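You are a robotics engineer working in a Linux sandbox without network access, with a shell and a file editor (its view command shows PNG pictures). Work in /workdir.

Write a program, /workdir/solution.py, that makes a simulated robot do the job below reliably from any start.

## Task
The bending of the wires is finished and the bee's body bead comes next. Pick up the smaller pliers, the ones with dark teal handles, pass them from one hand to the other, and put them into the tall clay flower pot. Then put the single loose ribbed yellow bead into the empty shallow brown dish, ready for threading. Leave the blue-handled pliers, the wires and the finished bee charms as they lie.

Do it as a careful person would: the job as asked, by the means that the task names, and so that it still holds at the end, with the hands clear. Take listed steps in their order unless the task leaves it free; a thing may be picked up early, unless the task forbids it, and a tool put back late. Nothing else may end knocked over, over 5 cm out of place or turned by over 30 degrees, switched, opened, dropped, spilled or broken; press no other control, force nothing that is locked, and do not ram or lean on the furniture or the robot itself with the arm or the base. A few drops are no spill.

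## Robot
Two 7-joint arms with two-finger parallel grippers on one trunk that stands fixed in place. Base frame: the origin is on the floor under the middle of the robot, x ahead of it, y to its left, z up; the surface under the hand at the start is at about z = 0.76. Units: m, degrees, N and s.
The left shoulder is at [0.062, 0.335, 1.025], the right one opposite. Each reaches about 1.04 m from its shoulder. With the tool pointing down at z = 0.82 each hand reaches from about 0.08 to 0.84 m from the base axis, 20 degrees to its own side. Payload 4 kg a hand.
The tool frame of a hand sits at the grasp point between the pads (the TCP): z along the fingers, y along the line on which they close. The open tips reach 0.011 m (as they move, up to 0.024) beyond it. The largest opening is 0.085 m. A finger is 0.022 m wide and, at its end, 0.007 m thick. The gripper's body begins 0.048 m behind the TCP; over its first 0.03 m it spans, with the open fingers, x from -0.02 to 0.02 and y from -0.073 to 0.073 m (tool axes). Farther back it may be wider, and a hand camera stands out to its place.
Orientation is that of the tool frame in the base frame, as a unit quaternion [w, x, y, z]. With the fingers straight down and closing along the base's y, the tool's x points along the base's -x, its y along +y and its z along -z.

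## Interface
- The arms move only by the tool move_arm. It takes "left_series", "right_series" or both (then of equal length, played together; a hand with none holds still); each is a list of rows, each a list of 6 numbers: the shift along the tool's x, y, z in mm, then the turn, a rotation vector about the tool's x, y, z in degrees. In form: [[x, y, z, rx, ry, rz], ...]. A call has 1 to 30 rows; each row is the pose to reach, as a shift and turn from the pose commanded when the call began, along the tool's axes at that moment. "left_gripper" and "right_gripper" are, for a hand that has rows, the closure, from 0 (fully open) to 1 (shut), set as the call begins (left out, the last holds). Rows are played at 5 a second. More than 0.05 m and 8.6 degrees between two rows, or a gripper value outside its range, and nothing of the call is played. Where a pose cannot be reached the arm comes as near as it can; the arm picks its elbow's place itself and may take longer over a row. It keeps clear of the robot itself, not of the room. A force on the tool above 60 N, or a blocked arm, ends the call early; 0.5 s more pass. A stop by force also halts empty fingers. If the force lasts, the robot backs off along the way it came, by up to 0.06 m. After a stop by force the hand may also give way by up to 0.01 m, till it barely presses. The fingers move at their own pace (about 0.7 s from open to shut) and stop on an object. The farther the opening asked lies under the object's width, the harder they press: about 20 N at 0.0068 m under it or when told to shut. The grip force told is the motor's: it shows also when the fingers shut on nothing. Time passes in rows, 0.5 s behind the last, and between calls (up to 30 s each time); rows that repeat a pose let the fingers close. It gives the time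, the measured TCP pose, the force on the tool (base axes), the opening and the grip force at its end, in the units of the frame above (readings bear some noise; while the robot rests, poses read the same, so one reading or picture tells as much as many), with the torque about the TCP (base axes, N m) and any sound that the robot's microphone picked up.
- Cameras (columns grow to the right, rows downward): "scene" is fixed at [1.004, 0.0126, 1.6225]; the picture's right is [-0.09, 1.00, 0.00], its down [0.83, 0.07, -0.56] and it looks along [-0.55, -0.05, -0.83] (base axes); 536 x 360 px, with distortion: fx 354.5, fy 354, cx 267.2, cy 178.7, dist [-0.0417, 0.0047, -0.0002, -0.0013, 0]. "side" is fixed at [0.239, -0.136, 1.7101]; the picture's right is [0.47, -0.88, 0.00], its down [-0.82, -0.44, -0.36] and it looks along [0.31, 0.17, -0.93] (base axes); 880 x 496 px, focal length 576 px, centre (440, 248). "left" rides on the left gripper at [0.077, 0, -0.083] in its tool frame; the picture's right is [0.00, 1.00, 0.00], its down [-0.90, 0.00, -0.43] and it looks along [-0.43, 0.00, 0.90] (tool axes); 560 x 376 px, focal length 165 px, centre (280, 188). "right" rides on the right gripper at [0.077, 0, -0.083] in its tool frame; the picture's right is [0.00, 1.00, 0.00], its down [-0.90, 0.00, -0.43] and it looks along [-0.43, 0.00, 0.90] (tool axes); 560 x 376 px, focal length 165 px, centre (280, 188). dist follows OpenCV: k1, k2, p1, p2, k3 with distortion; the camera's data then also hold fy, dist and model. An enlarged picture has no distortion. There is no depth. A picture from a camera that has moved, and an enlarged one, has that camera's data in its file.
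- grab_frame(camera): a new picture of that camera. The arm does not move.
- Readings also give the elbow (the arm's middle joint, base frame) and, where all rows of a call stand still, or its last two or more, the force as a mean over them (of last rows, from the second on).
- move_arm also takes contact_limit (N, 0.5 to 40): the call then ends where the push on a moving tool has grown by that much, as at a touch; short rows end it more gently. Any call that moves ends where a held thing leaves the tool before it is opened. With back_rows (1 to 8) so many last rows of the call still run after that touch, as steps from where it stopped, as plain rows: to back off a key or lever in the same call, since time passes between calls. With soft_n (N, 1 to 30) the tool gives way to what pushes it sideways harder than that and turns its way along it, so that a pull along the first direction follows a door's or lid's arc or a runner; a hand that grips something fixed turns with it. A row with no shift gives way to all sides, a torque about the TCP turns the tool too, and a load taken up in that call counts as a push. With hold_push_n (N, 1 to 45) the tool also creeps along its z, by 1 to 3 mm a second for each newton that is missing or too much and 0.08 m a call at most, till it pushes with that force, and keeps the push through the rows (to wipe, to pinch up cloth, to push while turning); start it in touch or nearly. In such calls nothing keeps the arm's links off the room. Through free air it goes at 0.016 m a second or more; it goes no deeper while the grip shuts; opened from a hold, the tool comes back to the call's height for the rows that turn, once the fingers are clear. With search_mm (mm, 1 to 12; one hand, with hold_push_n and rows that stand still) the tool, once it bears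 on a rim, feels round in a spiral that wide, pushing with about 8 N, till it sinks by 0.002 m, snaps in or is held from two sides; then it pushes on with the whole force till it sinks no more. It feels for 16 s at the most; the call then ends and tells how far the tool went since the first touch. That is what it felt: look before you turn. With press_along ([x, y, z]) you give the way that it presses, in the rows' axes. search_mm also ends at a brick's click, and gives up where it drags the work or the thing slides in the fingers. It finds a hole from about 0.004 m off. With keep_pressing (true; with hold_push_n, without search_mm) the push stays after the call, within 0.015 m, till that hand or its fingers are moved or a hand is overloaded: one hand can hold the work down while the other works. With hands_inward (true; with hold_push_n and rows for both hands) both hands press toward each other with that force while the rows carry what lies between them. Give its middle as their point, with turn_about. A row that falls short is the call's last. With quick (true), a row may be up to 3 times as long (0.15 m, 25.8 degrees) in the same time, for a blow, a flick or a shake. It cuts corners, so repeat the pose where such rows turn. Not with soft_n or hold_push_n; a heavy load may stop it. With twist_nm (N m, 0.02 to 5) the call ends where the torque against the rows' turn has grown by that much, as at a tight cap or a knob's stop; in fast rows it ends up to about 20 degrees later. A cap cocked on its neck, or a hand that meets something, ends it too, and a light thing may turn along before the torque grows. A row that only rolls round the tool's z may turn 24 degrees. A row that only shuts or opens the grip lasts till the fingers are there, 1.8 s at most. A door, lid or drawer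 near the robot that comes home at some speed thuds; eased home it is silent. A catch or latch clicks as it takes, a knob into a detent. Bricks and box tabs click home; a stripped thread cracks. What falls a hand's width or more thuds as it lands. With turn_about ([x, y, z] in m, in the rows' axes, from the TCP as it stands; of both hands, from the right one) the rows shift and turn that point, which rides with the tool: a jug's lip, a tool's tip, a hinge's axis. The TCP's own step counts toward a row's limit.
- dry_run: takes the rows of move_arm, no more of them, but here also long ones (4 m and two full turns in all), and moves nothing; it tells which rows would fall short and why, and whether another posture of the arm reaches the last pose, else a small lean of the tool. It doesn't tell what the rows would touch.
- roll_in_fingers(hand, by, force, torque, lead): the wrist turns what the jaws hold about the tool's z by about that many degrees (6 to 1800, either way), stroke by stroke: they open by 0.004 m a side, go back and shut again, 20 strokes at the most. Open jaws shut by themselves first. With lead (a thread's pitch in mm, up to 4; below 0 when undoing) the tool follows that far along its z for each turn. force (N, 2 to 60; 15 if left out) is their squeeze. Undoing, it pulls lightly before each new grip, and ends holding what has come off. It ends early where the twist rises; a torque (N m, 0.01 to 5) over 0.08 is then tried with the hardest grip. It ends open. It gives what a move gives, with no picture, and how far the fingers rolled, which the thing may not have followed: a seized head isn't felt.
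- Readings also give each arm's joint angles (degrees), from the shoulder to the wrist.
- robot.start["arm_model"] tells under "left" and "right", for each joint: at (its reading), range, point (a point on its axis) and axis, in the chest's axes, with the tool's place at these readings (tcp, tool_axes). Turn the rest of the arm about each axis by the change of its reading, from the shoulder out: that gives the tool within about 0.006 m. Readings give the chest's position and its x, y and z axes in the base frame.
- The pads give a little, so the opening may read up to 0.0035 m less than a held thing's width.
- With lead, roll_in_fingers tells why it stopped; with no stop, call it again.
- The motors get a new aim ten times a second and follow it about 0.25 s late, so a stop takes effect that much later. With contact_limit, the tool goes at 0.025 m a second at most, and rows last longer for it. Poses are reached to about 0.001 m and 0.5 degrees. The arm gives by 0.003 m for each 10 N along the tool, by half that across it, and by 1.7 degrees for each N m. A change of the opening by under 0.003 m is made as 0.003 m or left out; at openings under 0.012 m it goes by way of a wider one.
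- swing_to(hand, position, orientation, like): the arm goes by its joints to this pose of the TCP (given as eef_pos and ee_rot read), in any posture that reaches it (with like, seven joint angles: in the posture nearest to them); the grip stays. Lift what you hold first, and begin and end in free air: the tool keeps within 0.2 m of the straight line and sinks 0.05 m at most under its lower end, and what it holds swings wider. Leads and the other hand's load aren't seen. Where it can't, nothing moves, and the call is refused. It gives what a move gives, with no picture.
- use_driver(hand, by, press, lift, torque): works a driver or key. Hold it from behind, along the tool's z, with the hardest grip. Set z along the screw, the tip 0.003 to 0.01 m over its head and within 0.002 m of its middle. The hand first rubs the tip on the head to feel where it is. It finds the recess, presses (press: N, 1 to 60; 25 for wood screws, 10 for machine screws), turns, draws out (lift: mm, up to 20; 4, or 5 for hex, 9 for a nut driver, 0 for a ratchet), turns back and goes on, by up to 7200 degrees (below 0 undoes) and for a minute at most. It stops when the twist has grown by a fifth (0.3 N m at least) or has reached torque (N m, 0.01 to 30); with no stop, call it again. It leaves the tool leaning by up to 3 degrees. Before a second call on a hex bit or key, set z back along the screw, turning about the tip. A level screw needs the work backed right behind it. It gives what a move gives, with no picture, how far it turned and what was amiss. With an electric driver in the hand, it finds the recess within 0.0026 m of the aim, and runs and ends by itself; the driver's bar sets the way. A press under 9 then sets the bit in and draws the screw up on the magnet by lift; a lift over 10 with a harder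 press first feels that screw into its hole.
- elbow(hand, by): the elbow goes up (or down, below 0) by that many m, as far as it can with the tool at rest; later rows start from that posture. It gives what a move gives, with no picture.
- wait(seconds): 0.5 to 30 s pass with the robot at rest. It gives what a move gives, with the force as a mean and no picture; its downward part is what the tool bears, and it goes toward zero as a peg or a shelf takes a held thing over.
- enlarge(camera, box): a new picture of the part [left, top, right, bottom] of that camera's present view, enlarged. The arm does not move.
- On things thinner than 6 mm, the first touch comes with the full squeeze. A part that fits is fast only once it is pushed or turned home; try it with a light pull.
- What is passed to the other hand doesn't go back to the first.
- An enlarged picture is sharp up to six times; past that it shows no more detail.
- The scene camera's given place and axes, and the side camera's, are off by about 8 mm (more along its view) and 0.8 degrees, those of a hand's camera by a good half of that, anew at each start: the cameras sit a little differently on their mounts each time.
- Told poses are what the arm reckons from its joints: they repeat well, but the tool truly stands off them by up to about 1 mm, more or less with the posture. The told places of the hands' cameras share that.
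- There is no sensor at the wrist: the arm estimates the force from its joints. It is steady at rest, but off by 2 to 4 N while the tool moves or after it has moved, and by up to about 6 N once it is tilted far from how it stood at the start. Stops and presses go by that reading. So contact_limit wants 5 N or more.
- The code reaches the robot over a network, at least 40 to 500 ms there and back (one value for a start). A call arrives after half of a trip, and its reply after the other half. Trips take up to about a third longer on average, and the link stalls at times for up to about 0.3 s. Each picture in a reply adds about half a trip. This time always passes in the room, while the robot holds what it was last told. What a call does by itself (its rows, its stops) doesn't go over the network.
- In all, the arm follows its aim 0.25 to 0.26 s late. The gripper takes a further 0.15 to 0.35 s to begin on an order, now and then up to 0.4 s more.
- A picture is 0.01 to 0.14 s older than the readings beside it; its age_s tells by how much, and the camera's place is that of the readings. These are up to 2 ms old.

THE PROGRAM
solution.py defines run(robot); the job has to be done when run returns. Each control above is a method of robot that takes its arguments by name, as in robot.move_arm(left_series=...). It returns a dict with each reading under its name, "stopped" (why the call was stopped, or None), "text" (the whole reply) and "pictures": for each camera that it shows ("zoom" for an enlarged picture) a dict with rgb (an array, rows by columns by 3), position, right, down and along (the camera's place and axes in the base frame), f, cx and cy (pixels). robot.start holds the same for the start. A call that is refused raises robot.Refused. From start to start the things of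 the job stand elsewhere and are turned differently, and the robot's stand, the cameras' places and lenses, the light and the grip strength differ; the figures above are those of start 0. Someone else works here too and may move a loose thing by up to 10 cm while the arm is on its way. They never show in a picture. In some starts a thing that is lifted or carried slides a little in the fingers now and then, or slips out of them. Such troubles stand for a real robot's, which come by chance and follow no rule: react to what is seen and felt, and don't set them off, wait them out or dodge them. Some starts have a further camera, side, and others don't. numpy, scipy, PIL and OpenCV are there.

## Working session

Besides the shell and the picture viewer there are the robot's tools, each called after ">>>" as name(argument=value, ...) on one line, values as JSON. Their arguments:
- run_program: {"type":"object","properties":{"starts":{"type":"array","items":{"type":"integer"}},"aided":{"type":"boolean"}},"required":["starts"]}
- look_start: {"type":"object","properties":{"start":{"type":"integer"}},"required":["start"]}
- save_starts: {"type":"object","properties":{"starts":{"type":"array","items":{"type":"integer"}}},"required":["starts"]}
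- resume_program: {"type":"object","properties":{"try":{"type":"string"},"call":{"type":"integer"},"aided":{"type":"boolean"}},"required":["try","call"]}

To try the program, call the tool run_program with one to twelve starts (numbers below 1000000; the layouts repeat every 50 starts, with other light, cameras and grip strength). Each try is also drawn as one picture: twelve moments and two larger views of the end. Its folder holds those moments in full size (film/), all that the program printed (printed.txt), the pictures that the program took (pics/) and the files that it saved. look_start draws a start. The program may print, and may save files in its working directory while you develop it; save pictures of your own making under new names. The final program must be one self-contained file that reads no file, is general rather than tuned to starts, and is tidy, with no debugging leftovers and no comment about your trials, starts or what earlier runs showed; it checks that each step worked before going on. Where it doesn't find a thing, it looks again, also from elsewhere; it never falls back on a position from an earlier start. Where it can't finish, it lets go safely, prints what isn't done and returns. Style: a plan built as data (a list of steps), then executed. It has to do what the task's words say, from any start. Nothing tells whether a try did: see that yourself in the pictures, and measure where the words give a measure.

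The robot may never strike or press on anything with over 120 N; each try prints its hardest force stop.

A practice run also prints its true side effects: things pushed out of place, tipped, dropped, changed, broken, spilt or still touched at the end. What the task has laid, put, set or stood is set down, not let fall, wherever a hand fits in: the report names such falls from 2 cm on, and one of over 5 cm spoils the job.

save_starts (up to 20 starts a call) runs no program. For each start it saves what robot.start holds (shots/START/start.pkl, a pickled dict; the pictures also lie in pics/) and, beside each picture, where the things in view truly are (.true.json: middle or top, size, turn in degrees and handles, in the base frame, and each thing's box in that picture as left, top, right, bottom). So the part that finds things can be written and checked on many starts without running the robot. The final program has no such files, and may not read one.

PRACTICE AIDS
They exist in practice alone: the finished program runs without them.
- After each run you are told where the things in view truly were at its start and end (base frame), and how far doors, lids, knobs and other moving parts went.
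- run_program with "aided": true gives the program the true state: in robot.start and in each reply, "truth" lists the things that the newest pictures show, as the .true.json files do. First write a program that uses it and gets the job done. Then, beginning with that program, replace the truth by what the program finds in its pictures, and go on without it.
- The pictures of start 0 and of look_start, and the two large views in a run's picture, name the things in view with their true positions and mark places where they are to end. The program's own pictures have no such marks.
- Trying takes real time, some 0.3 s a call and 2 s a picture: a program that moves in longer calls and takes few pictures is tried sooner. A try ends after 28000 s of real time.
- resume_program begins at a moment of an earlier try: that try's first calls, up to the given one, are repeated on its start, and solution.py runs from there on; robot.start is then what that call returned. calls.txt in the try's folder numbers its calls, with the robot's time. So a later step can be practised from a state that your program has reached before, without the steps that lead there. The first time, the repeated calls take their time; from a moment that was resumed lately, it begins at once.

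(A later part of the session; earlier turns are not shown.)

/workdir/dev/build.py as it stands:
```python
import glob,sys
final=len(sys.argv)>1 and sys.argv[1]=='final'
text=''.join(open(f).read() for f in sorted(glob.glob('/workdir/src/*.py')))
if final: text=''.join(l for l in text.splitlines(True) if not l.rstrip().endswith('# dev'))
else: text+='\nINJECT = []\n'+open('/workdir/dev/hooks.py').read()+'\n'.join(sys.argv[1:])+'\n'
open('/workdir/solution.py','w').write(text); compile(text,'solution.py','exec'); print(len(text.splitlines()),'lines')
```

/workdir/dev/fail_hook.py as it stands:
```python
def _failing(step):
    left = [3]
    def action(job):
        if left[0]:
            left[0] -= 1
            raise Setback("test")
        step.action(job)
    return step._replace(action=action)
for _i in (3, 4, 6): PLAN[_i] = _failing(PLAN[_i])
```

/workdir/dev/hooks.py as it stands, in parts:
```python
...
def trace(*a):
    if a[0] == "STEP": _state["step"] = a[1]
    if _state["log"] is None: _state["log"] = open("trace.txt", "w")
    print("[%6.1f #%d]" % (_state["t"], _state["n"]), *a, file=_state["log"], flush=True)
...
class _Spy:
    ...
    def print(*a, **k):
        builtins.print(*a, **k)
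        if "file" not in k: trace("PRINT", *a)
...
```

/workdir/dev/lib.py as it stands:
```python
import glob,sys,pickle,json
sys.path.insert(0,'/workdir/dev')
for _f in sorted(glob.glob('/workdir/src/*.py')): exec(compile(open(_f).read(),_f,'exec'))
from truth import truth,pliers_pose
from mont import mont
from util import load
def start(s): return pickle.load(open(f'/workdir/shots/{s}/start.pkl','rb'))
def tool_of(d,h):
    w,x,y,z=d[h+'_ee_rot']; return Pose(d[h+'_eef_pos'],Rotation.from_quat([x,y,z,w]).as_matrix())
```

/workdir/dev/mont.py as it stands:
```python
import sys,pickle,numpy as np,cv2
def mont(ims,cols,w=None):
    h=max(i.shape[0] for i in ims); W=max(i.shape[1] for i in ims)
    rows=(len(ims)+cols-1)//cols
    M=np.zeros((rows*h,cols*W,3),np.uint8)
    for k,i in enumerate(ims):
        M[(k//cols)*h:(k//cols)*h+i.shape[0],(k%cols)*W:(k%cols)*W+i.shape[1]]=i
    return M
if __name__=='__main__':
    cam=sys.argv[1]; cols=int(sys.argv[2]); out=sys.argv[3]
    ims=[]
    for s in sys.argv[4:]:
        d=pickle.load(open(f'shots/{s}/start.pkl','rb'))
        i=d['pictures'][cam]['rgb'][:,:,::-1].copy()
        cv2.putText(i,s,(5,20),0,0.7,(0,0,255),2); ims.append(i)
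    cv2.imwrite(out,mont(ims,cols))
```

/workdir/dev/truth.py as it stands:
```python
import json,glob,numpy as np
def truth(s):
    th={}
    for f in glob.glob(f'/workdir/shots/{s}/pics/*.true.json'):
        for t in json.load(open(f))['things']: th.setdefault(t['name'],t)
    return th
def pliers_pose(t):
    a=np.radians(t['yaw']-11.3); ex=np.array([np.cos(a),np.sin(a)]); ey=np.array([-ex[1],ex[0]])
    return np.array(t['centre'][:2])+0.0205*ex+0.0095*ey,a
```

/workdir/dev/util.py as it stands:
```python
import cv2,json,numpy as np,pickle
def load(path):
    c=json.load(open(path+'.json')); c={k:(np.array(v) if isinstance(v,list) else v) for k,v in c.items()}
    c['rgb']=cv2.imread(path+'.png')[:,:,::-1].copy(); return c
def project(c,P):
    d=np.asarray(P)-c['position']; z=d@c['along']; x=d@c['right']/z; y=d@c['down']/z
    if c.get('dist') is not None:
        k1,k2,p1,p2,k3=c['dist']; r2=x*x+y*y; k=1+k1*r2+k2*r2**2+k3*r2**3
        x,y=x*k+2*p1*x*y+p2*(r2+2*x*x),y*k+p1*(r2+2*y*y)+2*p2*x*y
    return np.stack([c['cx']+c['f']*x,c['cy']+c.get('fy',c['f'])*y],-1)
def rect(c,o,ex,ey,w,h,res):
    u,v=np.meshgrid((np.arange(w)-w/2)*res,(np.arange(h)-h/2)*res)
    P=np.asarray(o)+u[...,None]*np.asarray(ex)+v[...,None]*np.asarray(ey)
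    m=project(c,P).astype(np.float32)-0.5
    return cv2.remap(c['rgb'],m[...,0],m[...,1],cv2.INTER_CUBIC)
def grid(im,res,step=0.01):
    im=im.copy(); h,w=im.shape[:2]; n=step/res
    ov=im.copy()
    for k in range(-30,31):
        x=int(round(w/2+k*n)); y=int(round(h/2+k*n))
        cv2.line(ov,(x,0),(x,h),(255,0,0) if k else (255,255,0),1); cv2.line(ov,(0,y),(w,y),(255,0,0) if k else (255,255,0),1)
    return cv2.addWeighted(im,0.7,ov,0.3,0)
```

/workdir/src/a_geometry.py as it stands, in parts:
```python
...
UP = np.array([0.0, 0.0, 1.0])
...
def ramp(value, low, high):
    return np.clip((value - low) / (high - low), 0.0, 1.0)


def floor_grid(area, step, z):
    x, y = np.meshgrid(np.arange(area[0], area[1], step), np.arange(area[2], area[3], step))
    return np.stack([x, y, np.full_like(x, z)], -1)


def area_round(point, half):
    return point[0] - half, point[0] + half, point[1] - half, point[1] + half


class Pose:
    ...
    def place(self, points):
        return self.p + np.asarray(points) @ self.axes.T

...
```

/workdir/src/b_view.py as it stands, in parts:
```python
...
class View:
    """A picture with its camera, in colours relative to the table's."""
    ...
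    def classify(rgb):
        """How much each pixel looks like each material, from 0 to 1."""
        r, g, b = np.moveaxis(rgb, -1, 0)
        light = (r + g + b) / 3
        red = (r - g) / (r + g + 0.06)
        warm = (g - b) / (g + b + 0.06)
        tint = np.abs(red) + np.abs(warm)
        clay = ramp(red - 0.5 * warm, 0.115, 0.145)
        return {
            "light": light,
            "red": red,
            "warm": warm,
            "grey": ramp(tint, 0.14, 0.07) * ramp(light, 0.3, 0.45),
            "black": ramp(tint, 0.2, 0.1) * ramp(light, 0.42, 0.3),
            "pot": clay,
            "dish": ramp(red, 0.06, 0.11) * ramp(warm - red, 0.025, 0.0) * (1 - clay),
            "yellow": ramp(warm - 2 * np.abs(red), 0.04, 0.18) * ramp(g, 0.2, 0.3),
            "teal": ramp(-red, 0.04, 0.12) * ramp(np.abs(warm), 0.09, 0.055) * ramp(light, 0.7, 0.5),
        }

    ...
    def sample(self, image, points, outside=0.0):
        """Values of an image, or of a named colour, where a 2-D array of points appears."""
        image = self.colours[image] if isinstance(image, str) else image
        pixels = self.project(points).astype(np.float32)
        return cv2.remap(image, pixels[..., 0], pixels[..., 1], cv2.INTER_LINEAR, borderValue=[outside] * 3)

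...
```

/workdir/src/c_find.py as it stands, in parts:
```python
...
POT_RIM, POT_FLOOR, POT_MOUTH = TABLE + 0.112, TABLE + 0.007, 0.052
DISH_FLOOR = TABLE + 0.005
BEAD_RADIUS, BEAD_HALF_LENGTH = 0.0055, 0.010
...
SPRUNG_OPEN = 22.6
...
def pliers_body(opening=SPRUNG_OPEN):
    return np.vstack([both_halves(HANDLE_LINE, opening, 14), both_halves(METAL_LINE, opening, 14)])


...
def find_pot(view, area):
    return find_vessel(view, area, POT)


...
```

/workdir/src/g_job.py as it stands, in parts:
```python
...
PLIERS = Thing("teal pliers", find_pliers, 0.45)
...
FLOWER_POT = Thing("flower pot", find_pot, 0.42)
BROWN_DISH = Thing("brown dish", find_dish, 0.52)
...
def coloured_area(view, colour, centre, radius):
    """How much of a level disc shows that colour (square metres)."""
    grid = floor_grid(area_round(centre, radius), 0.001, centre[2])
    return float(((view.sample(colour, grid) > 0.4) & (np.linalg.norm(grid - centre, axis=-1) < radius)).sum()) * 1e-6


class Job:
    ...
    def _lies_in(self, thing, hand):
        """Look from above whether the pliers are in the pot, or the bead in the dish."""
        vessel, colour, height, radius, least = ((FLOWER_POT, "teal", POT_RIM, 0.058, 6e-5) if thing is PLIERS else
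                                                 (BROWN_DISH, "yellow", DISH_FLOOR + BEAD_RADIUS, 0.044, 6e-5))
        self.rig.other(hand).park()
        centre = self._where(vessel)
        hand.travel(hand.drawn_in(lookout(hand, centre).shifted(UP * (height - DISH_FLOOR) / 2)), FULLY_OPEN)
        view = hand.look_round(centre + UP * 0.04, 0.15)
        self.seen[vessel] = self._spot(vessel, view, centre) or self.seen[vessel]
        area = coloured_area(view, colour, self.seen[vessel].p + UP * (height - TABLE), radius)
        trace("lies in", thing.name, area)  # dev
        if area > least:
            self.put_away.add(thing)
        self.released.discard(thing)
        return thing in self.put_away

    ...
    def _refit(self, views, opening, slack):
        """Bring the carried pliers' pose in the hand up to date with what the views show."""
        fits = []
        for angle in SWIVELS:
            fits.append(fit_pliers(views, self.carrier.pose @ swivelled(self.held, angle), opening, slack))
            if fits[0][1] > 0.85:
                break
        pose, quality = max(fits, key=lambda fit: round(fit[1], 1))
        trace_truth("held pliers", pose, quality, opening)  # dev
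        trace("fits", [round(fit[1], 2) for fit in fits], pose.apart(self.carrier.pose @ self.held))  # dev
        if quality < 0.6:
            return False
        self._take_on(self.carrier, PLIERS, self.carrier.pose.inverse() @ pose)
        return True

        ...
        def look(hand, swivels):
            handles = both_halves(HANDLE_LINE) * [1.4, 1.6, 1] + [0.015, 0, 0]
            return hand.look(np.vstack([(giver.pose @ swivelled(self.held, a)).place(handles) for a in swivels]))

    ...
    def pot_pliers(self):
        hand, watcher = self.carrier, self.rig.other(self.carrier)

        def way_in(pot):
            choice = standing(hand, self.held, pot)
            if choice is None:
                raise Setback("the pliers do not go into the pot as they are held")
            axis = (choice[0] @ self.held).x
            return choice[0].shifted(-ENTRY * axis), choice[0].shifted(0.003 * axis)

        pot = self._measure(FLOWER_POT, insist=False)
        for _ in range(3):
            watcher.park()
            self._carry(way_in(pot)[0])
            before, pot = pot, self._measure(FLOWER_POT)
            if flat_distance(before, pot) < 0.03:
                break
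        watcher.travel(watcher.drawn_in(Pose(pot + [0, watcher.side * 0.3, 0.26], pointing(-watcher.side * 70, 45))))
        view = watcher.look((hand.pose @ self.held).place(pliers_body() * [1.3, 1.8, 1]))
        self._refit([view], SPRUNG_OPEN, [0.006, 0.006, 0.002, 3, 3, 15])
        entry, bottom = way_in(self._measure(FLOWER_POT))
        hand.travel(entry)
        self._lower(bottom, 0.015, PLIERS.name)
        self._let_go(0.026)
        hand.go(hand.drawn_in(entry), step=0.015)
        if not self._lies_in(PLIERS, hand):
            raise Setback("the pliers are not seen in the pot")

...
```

View /tmp/p.png

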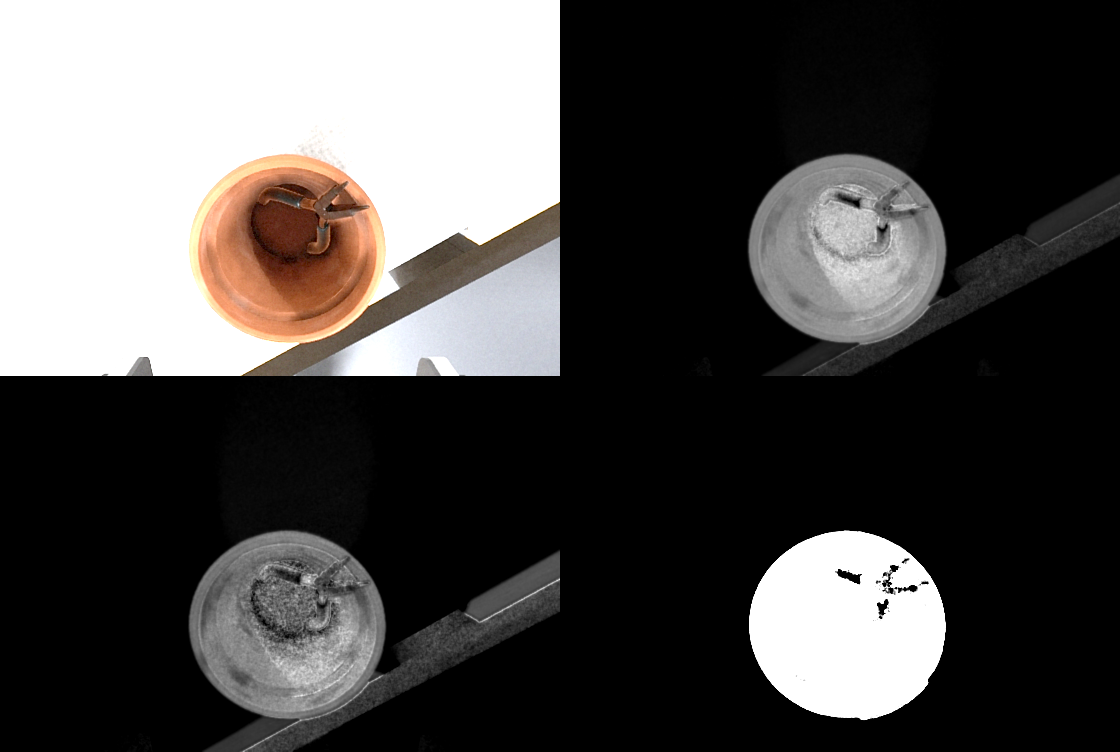

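>>> run_program(starts=[0,3,7,8,12,13,17,21,28,34,39,45], aided=true)

```text
start 0: the program ran to its end; ended at 30 s after 10 calls; force stops 0; side effects: none; picture: runs/023_start0/film.png
truly, at the start (base frame, m): round nose pliers middle [0.714, -0.126, 0.764], turned -131.0 degrees; clay plant pot middle [0.56, 0.066, 0.816], turned 176.0 degrees; ribbed bead middle [0.81, -0.057, 0.766], turned -143.0 degrees; bead dish middle [0.51, -0.166, 0.771], turned 108.0 degrees
truly, at the end (base frame, m): round nose pliers middle [0.714, -0.126, 0.764], turned -131.0 degrees; clay plant pot middle [0.56, 0.066, 0.816], turned 176.0 degrees; ribbed bead middle [0.81, -0.057, 0.766], turned -143.0 degrees; bead dish middle [0.51, -0.166, 0.771], turned 108.0 degrees; rubber stamp middle [0.555, -0.572, 0.799], turned -10.0 degrees; order card middle [0.45, -0.568, 0.76], turned -2.0 degrees; ink pad middle [0.525, -0.685, 0.768], turned -90.0 degrees; pair of wings middle [0.686, 0.574, 0.765], turned -87.0 degrees; bee charm middle [0.726, -0.469, 0.765], turned -42.0 degrees; wing dish middle [0.705, 0.575, 0.771], turned -90.0 degrees; pair of wings middle [0.705, 0.577, 0.765], turned -94.0 degrees; bee charm middle [0.719, -0.327, 0.765], turned -55.0 degrees; pair of wings middle [0.724, 0.575, 0.765], turned -84.0 degrees
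truly, parts that move: pliers handle turns from 0 (shut) to 34 (open) degrees: 0 at the start, 0 to 0 on the way, 0 at the end; pliers handle turns from 0 (shut) to 23 (open) degrees: 22.6 at the start, 22.6 to 22.6 on the way, 22.6 at the end
t=30 calls=10

start 3: the program ran to its end; ended at 25 s after 10 calls; force stops 0; side effects: none; picture: runs/023_start3/film.png
truly, at the start (base frame, m): round nose pliers middle [0.982, -0.203, 0.764], turned 92.0 degrees; clay plant pot middle [0.502, 0.149, 0.816], turned -131.0 degrees; ribbed bead middle [0.713, 0.108, 0.766], turned 11.0 degrees; bead dish middle [0.434, -0.225, 0.771], turned 58.0 degrees
truly, at the end (base frame, m): round nose pliers middle [0.982, -0.203, 0.764], turned 92.0 degrees; clay plant pot middle [0.502, 0.149, 0.816], turned -131.0 degrees; ribbed bead middle [0.713, 0.108, 0.766], turned 11.0 degrees; bead dish middle [0.434, -0.225, 0.771], turned 58.0 degrees; rubber stamp middle [0.555, -0.622, 0.799], turned -10.0 degrees; order card middle [0.45, -0.618, 0.76], turned -2.0 degrees; pair of wings middle [0.686, 0.524, 0.765], turned -87.0 degrees; wing dish middle [0.705, 0.525, 0.771], turned -90.0 degrees; bee charm middle [0.719, -0.377, 0.765], turned -55.0 degrees; bee charm middle [0.726, -0.519, 0.765], turned -42.0 degrees; vise jaw middle [0.379, 0.77, 0.824], slid to 0.01 (shut 0.0, open 0.03); ink pad middle [0.525, -0.735, 0.768], turned -90.0 degrees
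truly, parts that move: vise jaw slides from 0 (shut) to 30 (open) mm: 10 at the start, 10 to 10 on the way, 10 at the end; pliers handle turns from 0 (shut) to 34 (open) degrees: 0 at the start, 0 to 0 on the way, 0 at the end
t=25 calls=10

start 7: the program ran to its end; ended at 27 s after 13 calls; force stops 0; side effects: none; picture: runs/023_start7/film.png
truly, at the start (base frame, m): round nose pliers middle [0.802, -0.157, 0.764], turned 97.0 degrees; clay plant pot middle [0.434, 0.22, 0.816], turned 100.0 degrees; ribbed bead middle [0.468, 0.108, 0.766], turned -146.0 degrees; bead dish middle [0.268, 0.011, 0.771], turned -1.0 degrees; pliers handle middle [0.616, 0.096, 0.765], turned to 0.0 degrees (shut 0.0, open 34.0); curved wire middle [0.633, 0.03, 0.76]; long nose pliers middle [0.621, 0.073, 0.765], turned -20.0 degrees; bee charm middle [0.519, -0.327, 0.765], turned -55.0 degrees
truly, at the end (base frame, m): round nose pliers middle [0.802, -0.157, 0.764], turned 97.0 degrees; clay plant pot middle [0.434, 0.22, 0.816], turned 100.0 degrees; ribbed bead middle [0.468, 0.108, 0.766], turned -146.0 degrees; bead dish middle [0.268, 0.011, 0.771], turned -1.0 degrees; bee charm middle [0.526, -0.469, 0.765], turned -42.0 degrees; bee charm middle [0.519, -0.327, 0.765], turned -55.0 degrees; rubber stamp middle [0.355, -0.572, 0.799], turned -10.0 degrees; pair of wings middle [0.486, 0.574, 0.765], turned -87.0 degrees; wing dish middle [0.505, 0.575, 0.771], turned -90.0 degrees; round bead middle [0.621, -0.445, 0.77], turned -21.0 degrees; pair of wings middle [0.505, 0.577, 0.765], turned -94.0 degrees; pair of wings middle [0.524, 0.575, 0.765], turned -84.0 degrees; round bead middle [0.642, -0.437, 0.77], turned -39.0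 degrees; bead dish middle [0.64, -0.435, 0.771], turned -90.0 degrees; round bead middle [0.649, -0.454, 0.77], turned 3.0 degrees; round bead middle [0.652, -0.417, 0.77], turned 55.0 degrees
truly, parts that move: pliers handle turns from 0 (shut) to 34 (open) degrees: 0 at the start, 0 to 0 on the way, 0 at the end; punch lever turns from 0 (shut) to 24 (open) degrees: -0 at the start, -0 to -0 on the way, -0 at the end; punch ram slides from 0 (shut) to 9 (open) mm: -0 at the start, -0 to -0 on the way, -0 at the end; punch drawer slides from 0 (shut) to 50 (open) mm: 0 at the start, 0 to 0 on the way, 0 at the end
t=27 calls=13

start 8: the program ran to its end; ended at 26 s after 10 calls; force stops 0; side effects: none; picture: runs/023_start8/film.png
truly, at the start (base frame, m): round nose pliers middle [0.729, -0.153, 0.764], turned -176.0 degrees; clay plant pot middle [0.554, 0.28, 0.816], turned 163.0 degrees; ribbed bead middle [0.87, -0.223, 0.766], turned -49.0 degrees; bead dish middle [0.528, -0.073, 0.771], turned -31.0 degrees
truly, at the end (base frame, m): round nose pliers middle [0.729, -0.153, 0.764], turned -176.0 degrees; clay plant pot middle [0.554, 0.28, 0.816], turned 163.0 degrees; ribbed bead middle [0.87, -0.223, 0.766], turned -49.0 degrees; bead dish middle [0.528, -0.073, 0.771], turned -31.0 degrees; order card middle [0.5, -0.618, 0.76], turned -2.0 degrees; rubber stamp middle [0.605, -0.622, 0.799], turned -10.0 degrees; vise jaw middle [0.429, 0.77, 0.824], slid to 0.01 (shut 0.0, open 0.03); pair of wings middle [0.736, 0.524, 0.765], turned -87.0 degrees; wing dish middle [0.755, 0.525, 0.771], turned -90.0 degrees; pair of wings middle [0.755, 0.527, 0.765], turned -94.0 degrees
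truly, parts that move: vise jaw slides from 0 (shut) to 30 (open) mm: 10 at the start, 10 to 10 on the way, 10 at the end; tool drawer slides from 0 (shut) to 320 (open) mm: 0 at the start, 0 to 0 on the way, 0 at the end
t=26 calls=10

start 12: the program ran to its end; ended at 27 s after 10 calls; force stops 0; side effects: none; picture: runs/023_start12/film.png
truly, at the start (base frame, m): round nose pliers middle [0.915, -0.123, 0.764], turned -18.0 degrees; clay plant pot middle [0.568, -0.006, 0.816], turned 125.0 degrees; ribbed bead middle [0.78, 0.018, 0.766], turned 7.0 degrees; bead dish middle [0.573, -0.24, 0.771], turned -151.0 degrees
truly, at the end (base frame, m): round nose pliers middle [0.915, -0.123, 0.764], turned -18.0 degrees; clay plant pot middle [0.568, -0.006, 0.816], turned 125.0 degrees; ribbed bead middle [0.78, 0.018, 0.766], turned 7.0 degrees; bead dish middle [0.573, -0.24, 0.771], turned -151.0 degrees; order card middle [0.55, -0.618, 0.76], turned -2.0 degrees; rubber stamp middle [0.655, -0.622, 0.799], turned -10.0 degrees; vise jaw middle [0.479, 0.77, 0.824], slid to 0.01 (shut 0.0, open 0.03); vise crank middle [0.428, 0.77, 0.792], turned to 900.0 degrees (shut 0.0, open 2690.0)
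truly, parts that move: vise jaw slides from 0 (shut) to 30 (open) mm: 10 at the start, 10 to 10 on the way, 10 at the end; vise crank turns from 0 (shut) to 2690 (open) degrees: 900 at the start, 900 to 900 on the way, 900 at the end; pliers handle turns from 0 (shut) to 34 (open) degrees: 0 at the start, 0 to 0 on the way, 0 at the end; pliers handle turns from 0 (shut) to 23 (open) degrees: 22.6 at the start, 22.6 to 22.6 on the way, 22.6 at the end
t=26 calls=10

start 13: the program ran to its end; ended at 25 s after 10 calls; force stops 0; side effects: none; picture: runs/023_start13/film.png
truly, at the start (base frame, m): round nose pliers middle [0.792, -0.183, 0.764], turned 123.0 degrees; clay plant pot middle [0.326, 0.161, 0.816], turned 92.0 degrees; ribbed bead middle [0.714, -0.07, 0.766], turned -68.0 degrees; bead dish middle [0.486, -0.192, 0.771], turned 150.0 degrees; bee charm middle [0.569, -0.377, 0.765], turned -55.0 degrees; bee charm middle [0.576, -0.519, 0.765], turned -42.0 degrees; amber bead middle [0.695, -0.382, 0.77], turned -78.0 degrees; amber bead middle [0.702, -0.358, 0.77], turned 10.0 degrees; bead dish middle [0.71, -0.375, 0.771], turned -90.0 degrees; round bead middle [0.677, -0.471, 0.77], turned -80.0 degrees; amber bead middle [0.726, -0.361, 0.77], turned -70.0 degrees; rubber stamp middle [0.405, -0.622, 0.799], turned -10.0 degrees; round bead middle [0.671, -0.495, 0.77], turned -21.0 degrees; amber bead middle [0.723, -0.39, 0.77], turned -140.0 degrees; round bead middle [0.702, -0.467, 0.77], turned 55.0 degrees; round bead middle [0.692, -0.487, 0.77], turned -39.0 degrees
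truly, at the end (base frame, m): round nose pliers middle [0.792, -0.183, 0.764], turned 123.0 degrees; clay plant pot middle [0.326, 0.161, 0.816], turned 92.0 degrees; ribbed bead middle [0.714, -0.07, 0.766], turned -68.0 degrees; bead dish middle [0.486, -0.192, 0.771], turned 150.0 degrees; pair of wings middle [0.536, 0.524, 0.765], turned -87.0 degrees; wing dish middle [0.555, 0.525, 0.771], turned -90.0 degrees; bee charm middle [0.569, -0.377, 0.765], turned -55.0 degrees; pair of wings middle [0.555, 0.527, 0.765], turned -94.0 degrees; pair of wings middle [0.574, 0.525, 0.765], turned -84.0 degrees; bee charm middle [0.576, -0.519, 0.765], turned -42.0 degrees; rubber stamp middle [0.405, -0.622, 0.799], turned -10.0 degrees; round bead middle [0.677, -0.471, 0.77], turned -80.0 degrees; round bead middle [0.671, -0.495, 0.77], turned -21.0 degrees; amber bead middle [0.695, -0.382, 0.77], turned -78.0 degrees; round bead middle [0.692, -0.487, 0.77], turned -39.0 degrees; bead dish middle [0.69, -0.485, 0.771], turned -90.0 degrees
truly, parts that move: punch lever turns from 0 (shut) to 24 (open) degrees: -0 at the start, -0 to -0 on the way, -0 at the end; punch drawer slides from 0 (shut) to 50 (open) mm: 0 at the start, 0 to 0 on the way, 0 at the end
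t=25 calls=10

start 17: the program ran to its end; ended at 25 s after 10 calls; force stops 0; side effects: none; picture: runs/023_start17/film.png
truly, at the start (base frame, m): round nose pliers middle [0.762, -0.115, 0.764], turned -98.0 degrees; clay plant pot middle [0.444, 0.266, 0.816], turned 174.0 degrees; ribbed bead middle [0.679, 0.001, 0.766], turned -143.0 degrees; bead dish middle [0.467, -0.108, 0.771], turned -45.0 degrees
truly, at the end (base frame, m): round nose pliers middle [0.762, -0.115, 0.764], turned -98.0 degrees; clay plant pot middle [0.444, 0.266, 0.816], turned 174.0 degrees; ribbed bead middle [0.679, 0.001, 0.766], turned -143.0 degrees; bead dish middle [0.467, -0.108, 0.771], turned -45.0 degrees; rubber stamp middle [0.555, -0.572, 0.799], turned -10.0 degrees; order card middle [0.45, -0.568, 0.76], turned -2.0 degrees; ink pad middle [0.525, -0.685, 0.768], turned -90.0 degrees; pair of wings middle [0.686, 0.574, 0.765], turned -87.0 degrees; bee charm middle [0.726, -0.469, 0.765], turned -42.0 degrees; wing dish middle [0.705, 0.575, 0.771], turned -90.0 degrees; pair of wings middle [0.705, 0.577, 0.765], turned -94.0 degrees; bee charm middle [0.719, -0.327, 0.765], turned -55.0 degrees; pair of wings middle [0.724, 0.575, 0.765], turned -84.0 degrees
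t=25 calls=10

start 21: the program ran to its end; ended at 25 s after 10 calls; force stops 0; side effects: none; picture: runs/023_start21/film.png
truly, at the start (base frame, m): round nose pliers middle [0.845, -0.182, 0.764], turned 9.0 degrees; clay plant pot middle [0.5, 0.281, 0.816], turned -98.0 degrees; ribbed bead middle [0.662, -0.018, 0.766], turned -91.0 degrees; bead dish middle [0.47, 0.105, 0.771], turned -134.0 degrees; order card middle [0.45, -0.618, 0.76], turned -2.0 degrees; rubber stamp middle [0.555, -0.622, 0.799], turned -10.0 degrees; ink pad middle [0.525, -0.735, 0.768], turned -90.0 degrees
truly, at the end (base frame, m): round nose pliers middle [0.845, -0.182, 0.764], turned 9.0 degrees; clay plant pot middle [0.5, 0.281, 0.816], turned -98.0 degrees; ribbed bead middle [0.662, -0.018, 0.766], turned -91.0 degrees; bead dish middle [0.47, 0.105, 0.771], turned -134.0 degrees; rubber stamp middle [0.555, -0.622, 0.799], turned -10.0 degrees; order card middle [0.45, -0.618, 0.76], turned -2.0 degrees; pair of wings middle [0.686, 0.524, 0.765], turned -87.0 degrees; wing dish middle [0.705, 0.525, 0.771], turned -90.0 degrees; pair of wings middle [0.705, 0.527, 0.765], turned -94.0 degrees; bee charm middle [0.719, -0.377, 0.765], turned -55.0 degrees; pair of wings middle [0.724, 0.525, 0.765], turned -84.0 degrees; bee charm middle [0.726, -0.519, 0.765], turned -42.0 degrees; vise jaw middle [0.379, 0.77, 0.824], slid to 0.01 (shut 0.0, open 0.03); ink pad middle [0.525, -0.735, 0.768], turned -90.0 degrees
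truly, parts that move: vise jaw slides from 0 (shut) to 30 (open) mm: 10 at the start, 10 to 10 on the way, 10 at the end; tool drawer slides from 0 (shut) to 320 (open) mm: 0 at the start, 0 to 0 on the way, 0 at the end
t=25 calls=10

start 28: the program ran to its end; ended at 26 s after 10 calls; force stops 0; side effects: none; picture: runs/023_start28/film.png
truly, at the start (base frame, m): round nose pliers middle [0.936, -0.149, 0.764], turned 41.0 degrees; clay plant pot middle [0.582, 0.332, 0.816], turned -68.0 degrees; ribbed bead middle [0.668, 0.046, 0.766], turned 8.0 degrees; bead dish middle [0.582, -0.157, 0.771], turned 142.0 degrees
truly, at the end (base frame, m): round nose pliers middle [0.936, -0.149, 0.764], turned 41.0 degrees; clay plant pot middle [0.582, 0.332, 0.816], turned -68.0 degrees; ribbed bead middle [0.668, 0.046, 0.766], turned 8.0 degrees; bead dish middle [0.582, -0.157, 0.771], turned 142.0 degrees; rubber stamp middle [0.555, -0.572, 0.799], turned -10.0 degrees; order card middle [0.45, -0.568, 0.76], turned -2.0 degrees; ink pad middle [0.525, -0.685, 0.768], turned -90.0 degrees; pair of wings middle [0.686, 0.574, 0.765], turned -87.0 degrees; bee charm middle [0.726, -0.469, 0.765], turned -42.0 degrees; wing dish middle [0.705, 0.575, 0.771], turned -90.0 degrees; pair of wings middle [0.705, 0.577, 0.765], turned -94.0 degrees; bee charm middle [0.719, -0.327, 0.765], turned -55.0 degrees; pair of wings middle [0.724, 0.575, 0.765], turned -84.0 degrees
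truly, parts that move: pliers handle turns from 0 (shut) to 34 (open) degrees: 0 at the start, 0 to 0 on the way, 0 at the end; tool drawer slides from 0 (shut) to 320 (open) mm: 0 at the start, 0 to 0 on the way, 0 at the end
t=26 calls=10

start 34: the program ran to its end; ended at 23 s after 10 calls; force stops 0; side effects: none; picture: runs/023_start34/film.png
truly, at the start (base frame, m): round nose pliers middle [0.931, -0.197, 0.764], turned -119.0 degrees; clay plant pot middle [0.533, 0.364, 0.816], turned -92.0 degrees; ribbed bead middle [0.815, -0.254, 0.766], turned 174.0 degrees; bead dish middle [0.641, -0.095, 0.771], turned -126.0 degrees
truly, at the end (base frame, m): round nose pliers middle [0.931, -0.197, 0.764], turned -119.0 degrees; clay plant pot middle [0.533, 0.364, 0.816], turned -92.0 degrees; ribbed bead middle [0.815, -0.254, 0.766], turned 174.0 degrees; bead dish middle [0.641, -0.095, 0.771], turned -126.0 degrees; order card middle [0.5, -0.618, 0.76], turned -2.0 degrees; rubber stamp middle [0.605, -0.622, 0.799], turned -10.0 degrees; vise jaw middle [0.429, 0.77, 0.824], slid to 0.01 (shut 0.0, open 0.03); pair of wings middle [0.736, 0.524, 0.765], turned -87.0 degrees; wing dish middle [0.755, 0.525, 0.771], turned -90.0 degrees; pair of wings middle [0.755, 0.527, 0.765], turned -94.0 degrees
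truly, parts that move: vise jaw slides from 0 (shut) to 30 (open) mm: 10 at the start, 10 to 10 on the way, 10 at the end; tool drawer slides from 0 (shut) to 320 (open) mm: 0 at the start, 0 to 0 on the way, 0 at the end
t=23 calls=10

start 39: the program ran to its end; ended at 26 s after 10 calls; force stops 0; side effects: none; picture: runs/023_start39/film.png
truly, at the start (base frame, m): round nose pliers middle [0.794, -0.284, 0.764], turned -55.0 degrees; clay plant pot middle [0.669, 0.286, 0.816], turned 11.0 degrees; ribbed bead middle [0.734, 0.026, 0.766], turned -177.0 degrees; bead dish middle [0.566, -0.197, 0.771], turned -43.0 degrees
truly, at the end (base frame, m): round nose pliers middle [0.794, -0.284, 0.764], turned -55.0 degrees; clay plant pot middle [0.669, 0.286, 0.816], turned 11.0 degrees; ribbed bead middle [0.734, 0.026, 0.766], turned -177.0 degrees; bead dish middle [0.566, -0.197, 0.771], turned -43.0 degrees; vise jaw middle [0.429, 0.72, 0.824], slid to 0.01 (shut 0.0, open 0.03); order card middle [0.5, -0.668, 0.76], turned -2.0 degrees; rubber stamp middle [0.605, -0.672, 0.799], turned -10.0 degrees; vise crank middle [0.378, 0.72, 0.792], turned to 900.0 degrees (shut 0.0, open 2690.0); pair of wings middle [0.736, 0.474, 0.765], turned -87.0 degrees; wing dish middle [0.755, 0.475, 0.771], turned -90.0 degrees; pair of wings middle [0.755, 0.477, 0.765], turned -94.0 degrees; pair of wings middle [0.774, 0.475, 0.765], turned -84.0 degrees
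truly, parts that move: vise jaw slides from 0 (shut) to 30 (open) mm: 10 at the start, 10 to 10 on the way, 10 at the end; vise crank turns from 0 (shut) to 2690 (open) degrees: 900 at the start, 900 to 900 on the way, 900 at the end; punch drawer slides from 0 (shut) to 50 (open) mm: 0 at the start, 0 to 0 on the way, 0 at the end; tool drawer slides from 0 (shut) to 320 (open) mm: 0 at the start, 0 to 0 on the way, 0 at the end; pliers handle turns from 0 (shut) to 34 (open) degrees: 0 at the start, 0 to 0 on the way, 0 at the end
t=26 calls=10

start 45: the program ran to its end; ended at 26 s after 10 calls; force stops 0; side effects: none; picture: runs/023_start45/film.png
truly, at the start (base frame, m): round nose pliers middle [0.864, -0.157, 0.764], turned -85.0 degrees; clay plant pot middle [0.456, 0.157, 0.816], turned -29.0 degrees; ribbed bead middle [0.75, -0.189, 0.766], turned -124.0 degrees; bead dish middle [0.489, -0.039, 0.771], turned 66.0 degrees
truly, at the end (base frame, m): round nose pliers middle [0.864, -0.157, 0.764], turned -85.0 degrees; clay plant pot middle [0.456, 0.157, 0.816], turned -29.0 degrees; ribbed bead middle [0.75, -0.189, 0.766], turned -124.0 degrees; bead dish middle [0.489, -0.039, 0.771], turned 66.0 degrees; rubber stamp middle [0.555, -0.572, 0.799], turned -10.0 degrees; order card middle [0.45, -0.568, 0.76], turned -2.0 degrees; ink pad middle [0.525, -0.685, 0.768], turned -90.0 degrees; bee charm middle [0.726, -0.469, 0.765], turned -42.0 degrees; wing dish middle [0.705, 0.575, 0.771], turned -90.0 degrees; bee charm middle [0.719, -0.327, 0.765], turned -55.0 degrees
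truly, parts that move: pliers handle turns from 0 (shut) to 34 (open) degrees: 0 at the start, 0 to 0 on the way, 0 at the end
t=26 calls=10
```

```bash
cd /workdir; cat > dev/t_inpot.py <<'E'
import sys,re; sys.path.insert(0,'dev')
from lib import *
rows=[];ims=[]
for d in sorted(glob.glob('runs/023_start*')+glob.glob('runs/02[12]_start*')+glob.glob('runs/01[456]_start*')):
    L=open(d+'/trace.txt').read().split('\n'); fs=sorted(glob.glob(d+'/pics/*_zoom.png')); k=-1
    if len(fs)!=sum('. enlarge' in l for l in L): continue
    for i,l in enumerate(L):
        if '. enlarge' in l: k+=1; cam=re.search(r"'camera': '(\w+)'",l).group(1)
        if 'lies in teal' in l:
            w=View(load(d+'/pics/000_'+cam)).white; v=View(load(fs[k][:-4]),w)
            m=re.search(r'flower pot \[(.*?)\]',L[i-1]); near=np.array([float(x) for x in m.group(1).split()])
            c=max(find_pot(v,area_round(near,0.03)),key=lambda s:s.score).p+UP*0.112
            g=floor_grid(area_round(c,0.05),0.001,c[2]); inside=np.linalg.norm(g-c,axis=-1)<0.048
            soft=View.classify(cv2.GaussianBlur(v.rgb,(0,0),1.5))
            s=v.sample(soft['red']-0.5*soft['warm'],g,1.0)
            a=[int(((v.sample('pot',g,1.0)<0.5)&inside).sum())]+[int(((s<t)&inside).sum()) for t in (0.08,0.11,0.13,0.15)]
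            rows.append((float(l.split()[-1])*1e6,a,d[5:]))
            if rows[-1][0]<60: ims.append(np.clip(v.sample(v.rgb,floor_grid(area_round(c,0.07),0.0007,c[2]))*2,0,1)[:200,:200]**0.7*255)
            break
for r in sorted(rows)[:24]: print(r)
print(len(rows),'least non-clay where teal shows',min(r[1][0] for r in rows if r[0]>60))
while len(ims)%6: ims.append(ims[0]*0)
cv2.imwrite('/tmp/p.png',np.vstack([np.hstack(ims[i:i+6]) for i in range(0,len(ims),6)]).astype(np.uint8)[:,:,::-1])
E
python3 dev/t_inpot.py
```

```text
(0.0, [0, 0, 0, 0, 0], '014_start22')
(0.0, [0, 0, 0, 0, 0], '014_start24')
(0.0, [0, 0, 0, 0, 0], '014_start27')
(0.0, [0, 0, 0, 0, 0], '014_start30')
(0.0, [0, 0, 0, 0, 0], '014_start41')
(0.0, [0, 0, 0, 0, 0], '023_start12')
(0.0, [0, 0, 0, 0, 0], '023_start21')
(0.0, [0, 0, 0, 0, 0], '023_start28')
(0.0, [0, 0, 0, 0, 0], '023_start3')
(0.0, [0, 0, 0, 0, 0], '023_start39')
(0.0, [0, 0, 0, 0, 0], '023_start45')
(0.0, [0, 0, 0, 0, 0], '023_start8')
(0.0, [0, 0, 0, 0, 4], '023_start13')
(0.0, [0, 0, 0, 0, 5], '023_start7')
(0.0, [1, 0, 0, 0, 2], '023_start0')
(0.0, [3, 0, 0, 0, 0], '014_start48')
(0.0, [3, 0, 0, 0, 1], '023_start34')
(0.0, [4, 0, 0, 0, 2], '023_start17')
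(0.0, [164, 41, 77, 141, 240], '022_start13')
(229.99999999999997, [632, 497, 563, 612, 656], '022_start19')
(301.0, [647, 523, 585, 638, 720], '015_start136')
(303.0, [695, 556, 626, 674, 751], '022_start7')
(310.0, [615, 495, 550, 597, 653], '015_start107')
(314.0, [607, 496, 548, 607, 703], '021_start37')
52 least non-clay where teal shows 532
```

View /tmp/p.png

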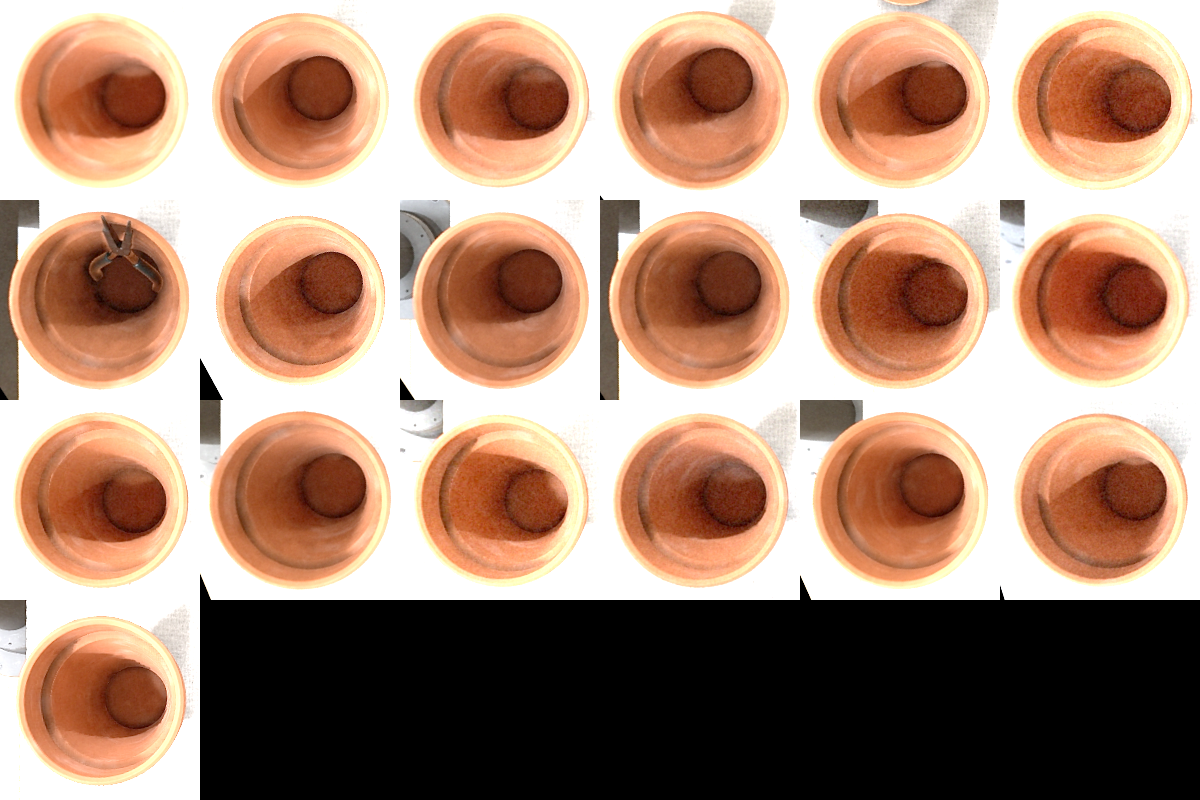

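```bash
cd /workdir; python3 - <<'E'
def edit(p,pairs):
    s=open(p).read()
    for a,b in pairs:
        assert s.count(a)==1,(a,s.count(a)); s=s.replace(a,b)
    open(p,'w').write(s)
edit('src/b_view.py',[('''            "pot": clay,
''','''            "pot": clay,
            "tool": ramp(light, 0.5, 0.4) * (1 - clay),
''')])
edit('src/g_job.py',[
('''        vessel, colour, height, radius, least = ((FLOWER_POT, "teal", POT_RIM, 0.058, 6e-5) if thing is PLIERS else
                                                 (BROWN_DISH, "yellow", DISH_FLOOR + BEAD_RADIUS, 0.044, 6e-5))
''','''        vessel, colour, height, radius = ((FLOWER_POT, "tool", POT_RIM, 0.048) if thing is PLIERS else
                                          (BROWN_DISH, "yellow", DISH_FLOOR + BEAD_RADIUS, 0.044))
'''),
('if area > least:','if area > 6e-5:'),
('''        view = watcher.look((hand.pose @ self.held).place(pliers_body() * [1.3, 1.8, 1]))
        self._refit([view], SPRUNG_OPEN, [0.006, 0.006, 0.002, 3, 3, 15])
''','''        outline = (hand.pose @ self.held).place(pliers_body() * [1.3, 1.8, 1])
        self._refit([watcher.look(outline), hand.look(outline)], SPRUNG_OPEN, [0.006, 0.006, 0.002, 3, 3, 15])
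'''),
('''        pose, quality = max(fits, key=lambda fit: round(fit[1], 1))
''','''        pose, quality = max(fits[:1] + [fit for fit in fits if fit[1] > 0.88], key=lambda fit: round(fit[1], 1))
'''),
])
s=open('dev/t_inpot.py').read()
s=s.replace("a=[int(((v.sample('pot',g,1.0)<0.5)&inside).sum())]","a=[round(coloured_area(v,'tool',c,0.048)*1e6)]")
open('dev/t_inpot.py','w').write(s)
E
python3 dev/t_inpot.py | tail -12; python3 dev/build.py "$(cat dev/fail_hook.py | sed 's/(3, 4, 6)/(4,)/')"
```

```text
(0.0, [1, 0, 0, 0, 2], '023_start0')
(0.0, [1, 0, 0, 0, 5], '023_start7')
(0.0, [5, 0, 0, 0, 1], '023_start34')
(0.0, [5, 0, 0, 0, 2], '023_start17')
(0.0, [7, 0, 0, 0, 0], '014_start48')
(0.0, [177, 41, 77, 141, 240], '022_start13')
(229.99999999999997, [649, 497, 563, 612, 656], '022_start19')
(301.0, [661, 523, 585, 638, 720], '015_start136')
(303.0, [717, 556, 626, 674, 751], '022_start7')
(310.0, [628, 495, 550, 597, 653], '015_start107')
(314.0, [619, 496, 548, 607, 703], '021_start37')
52 least non-clay where teal shows 550
1571 lines
```

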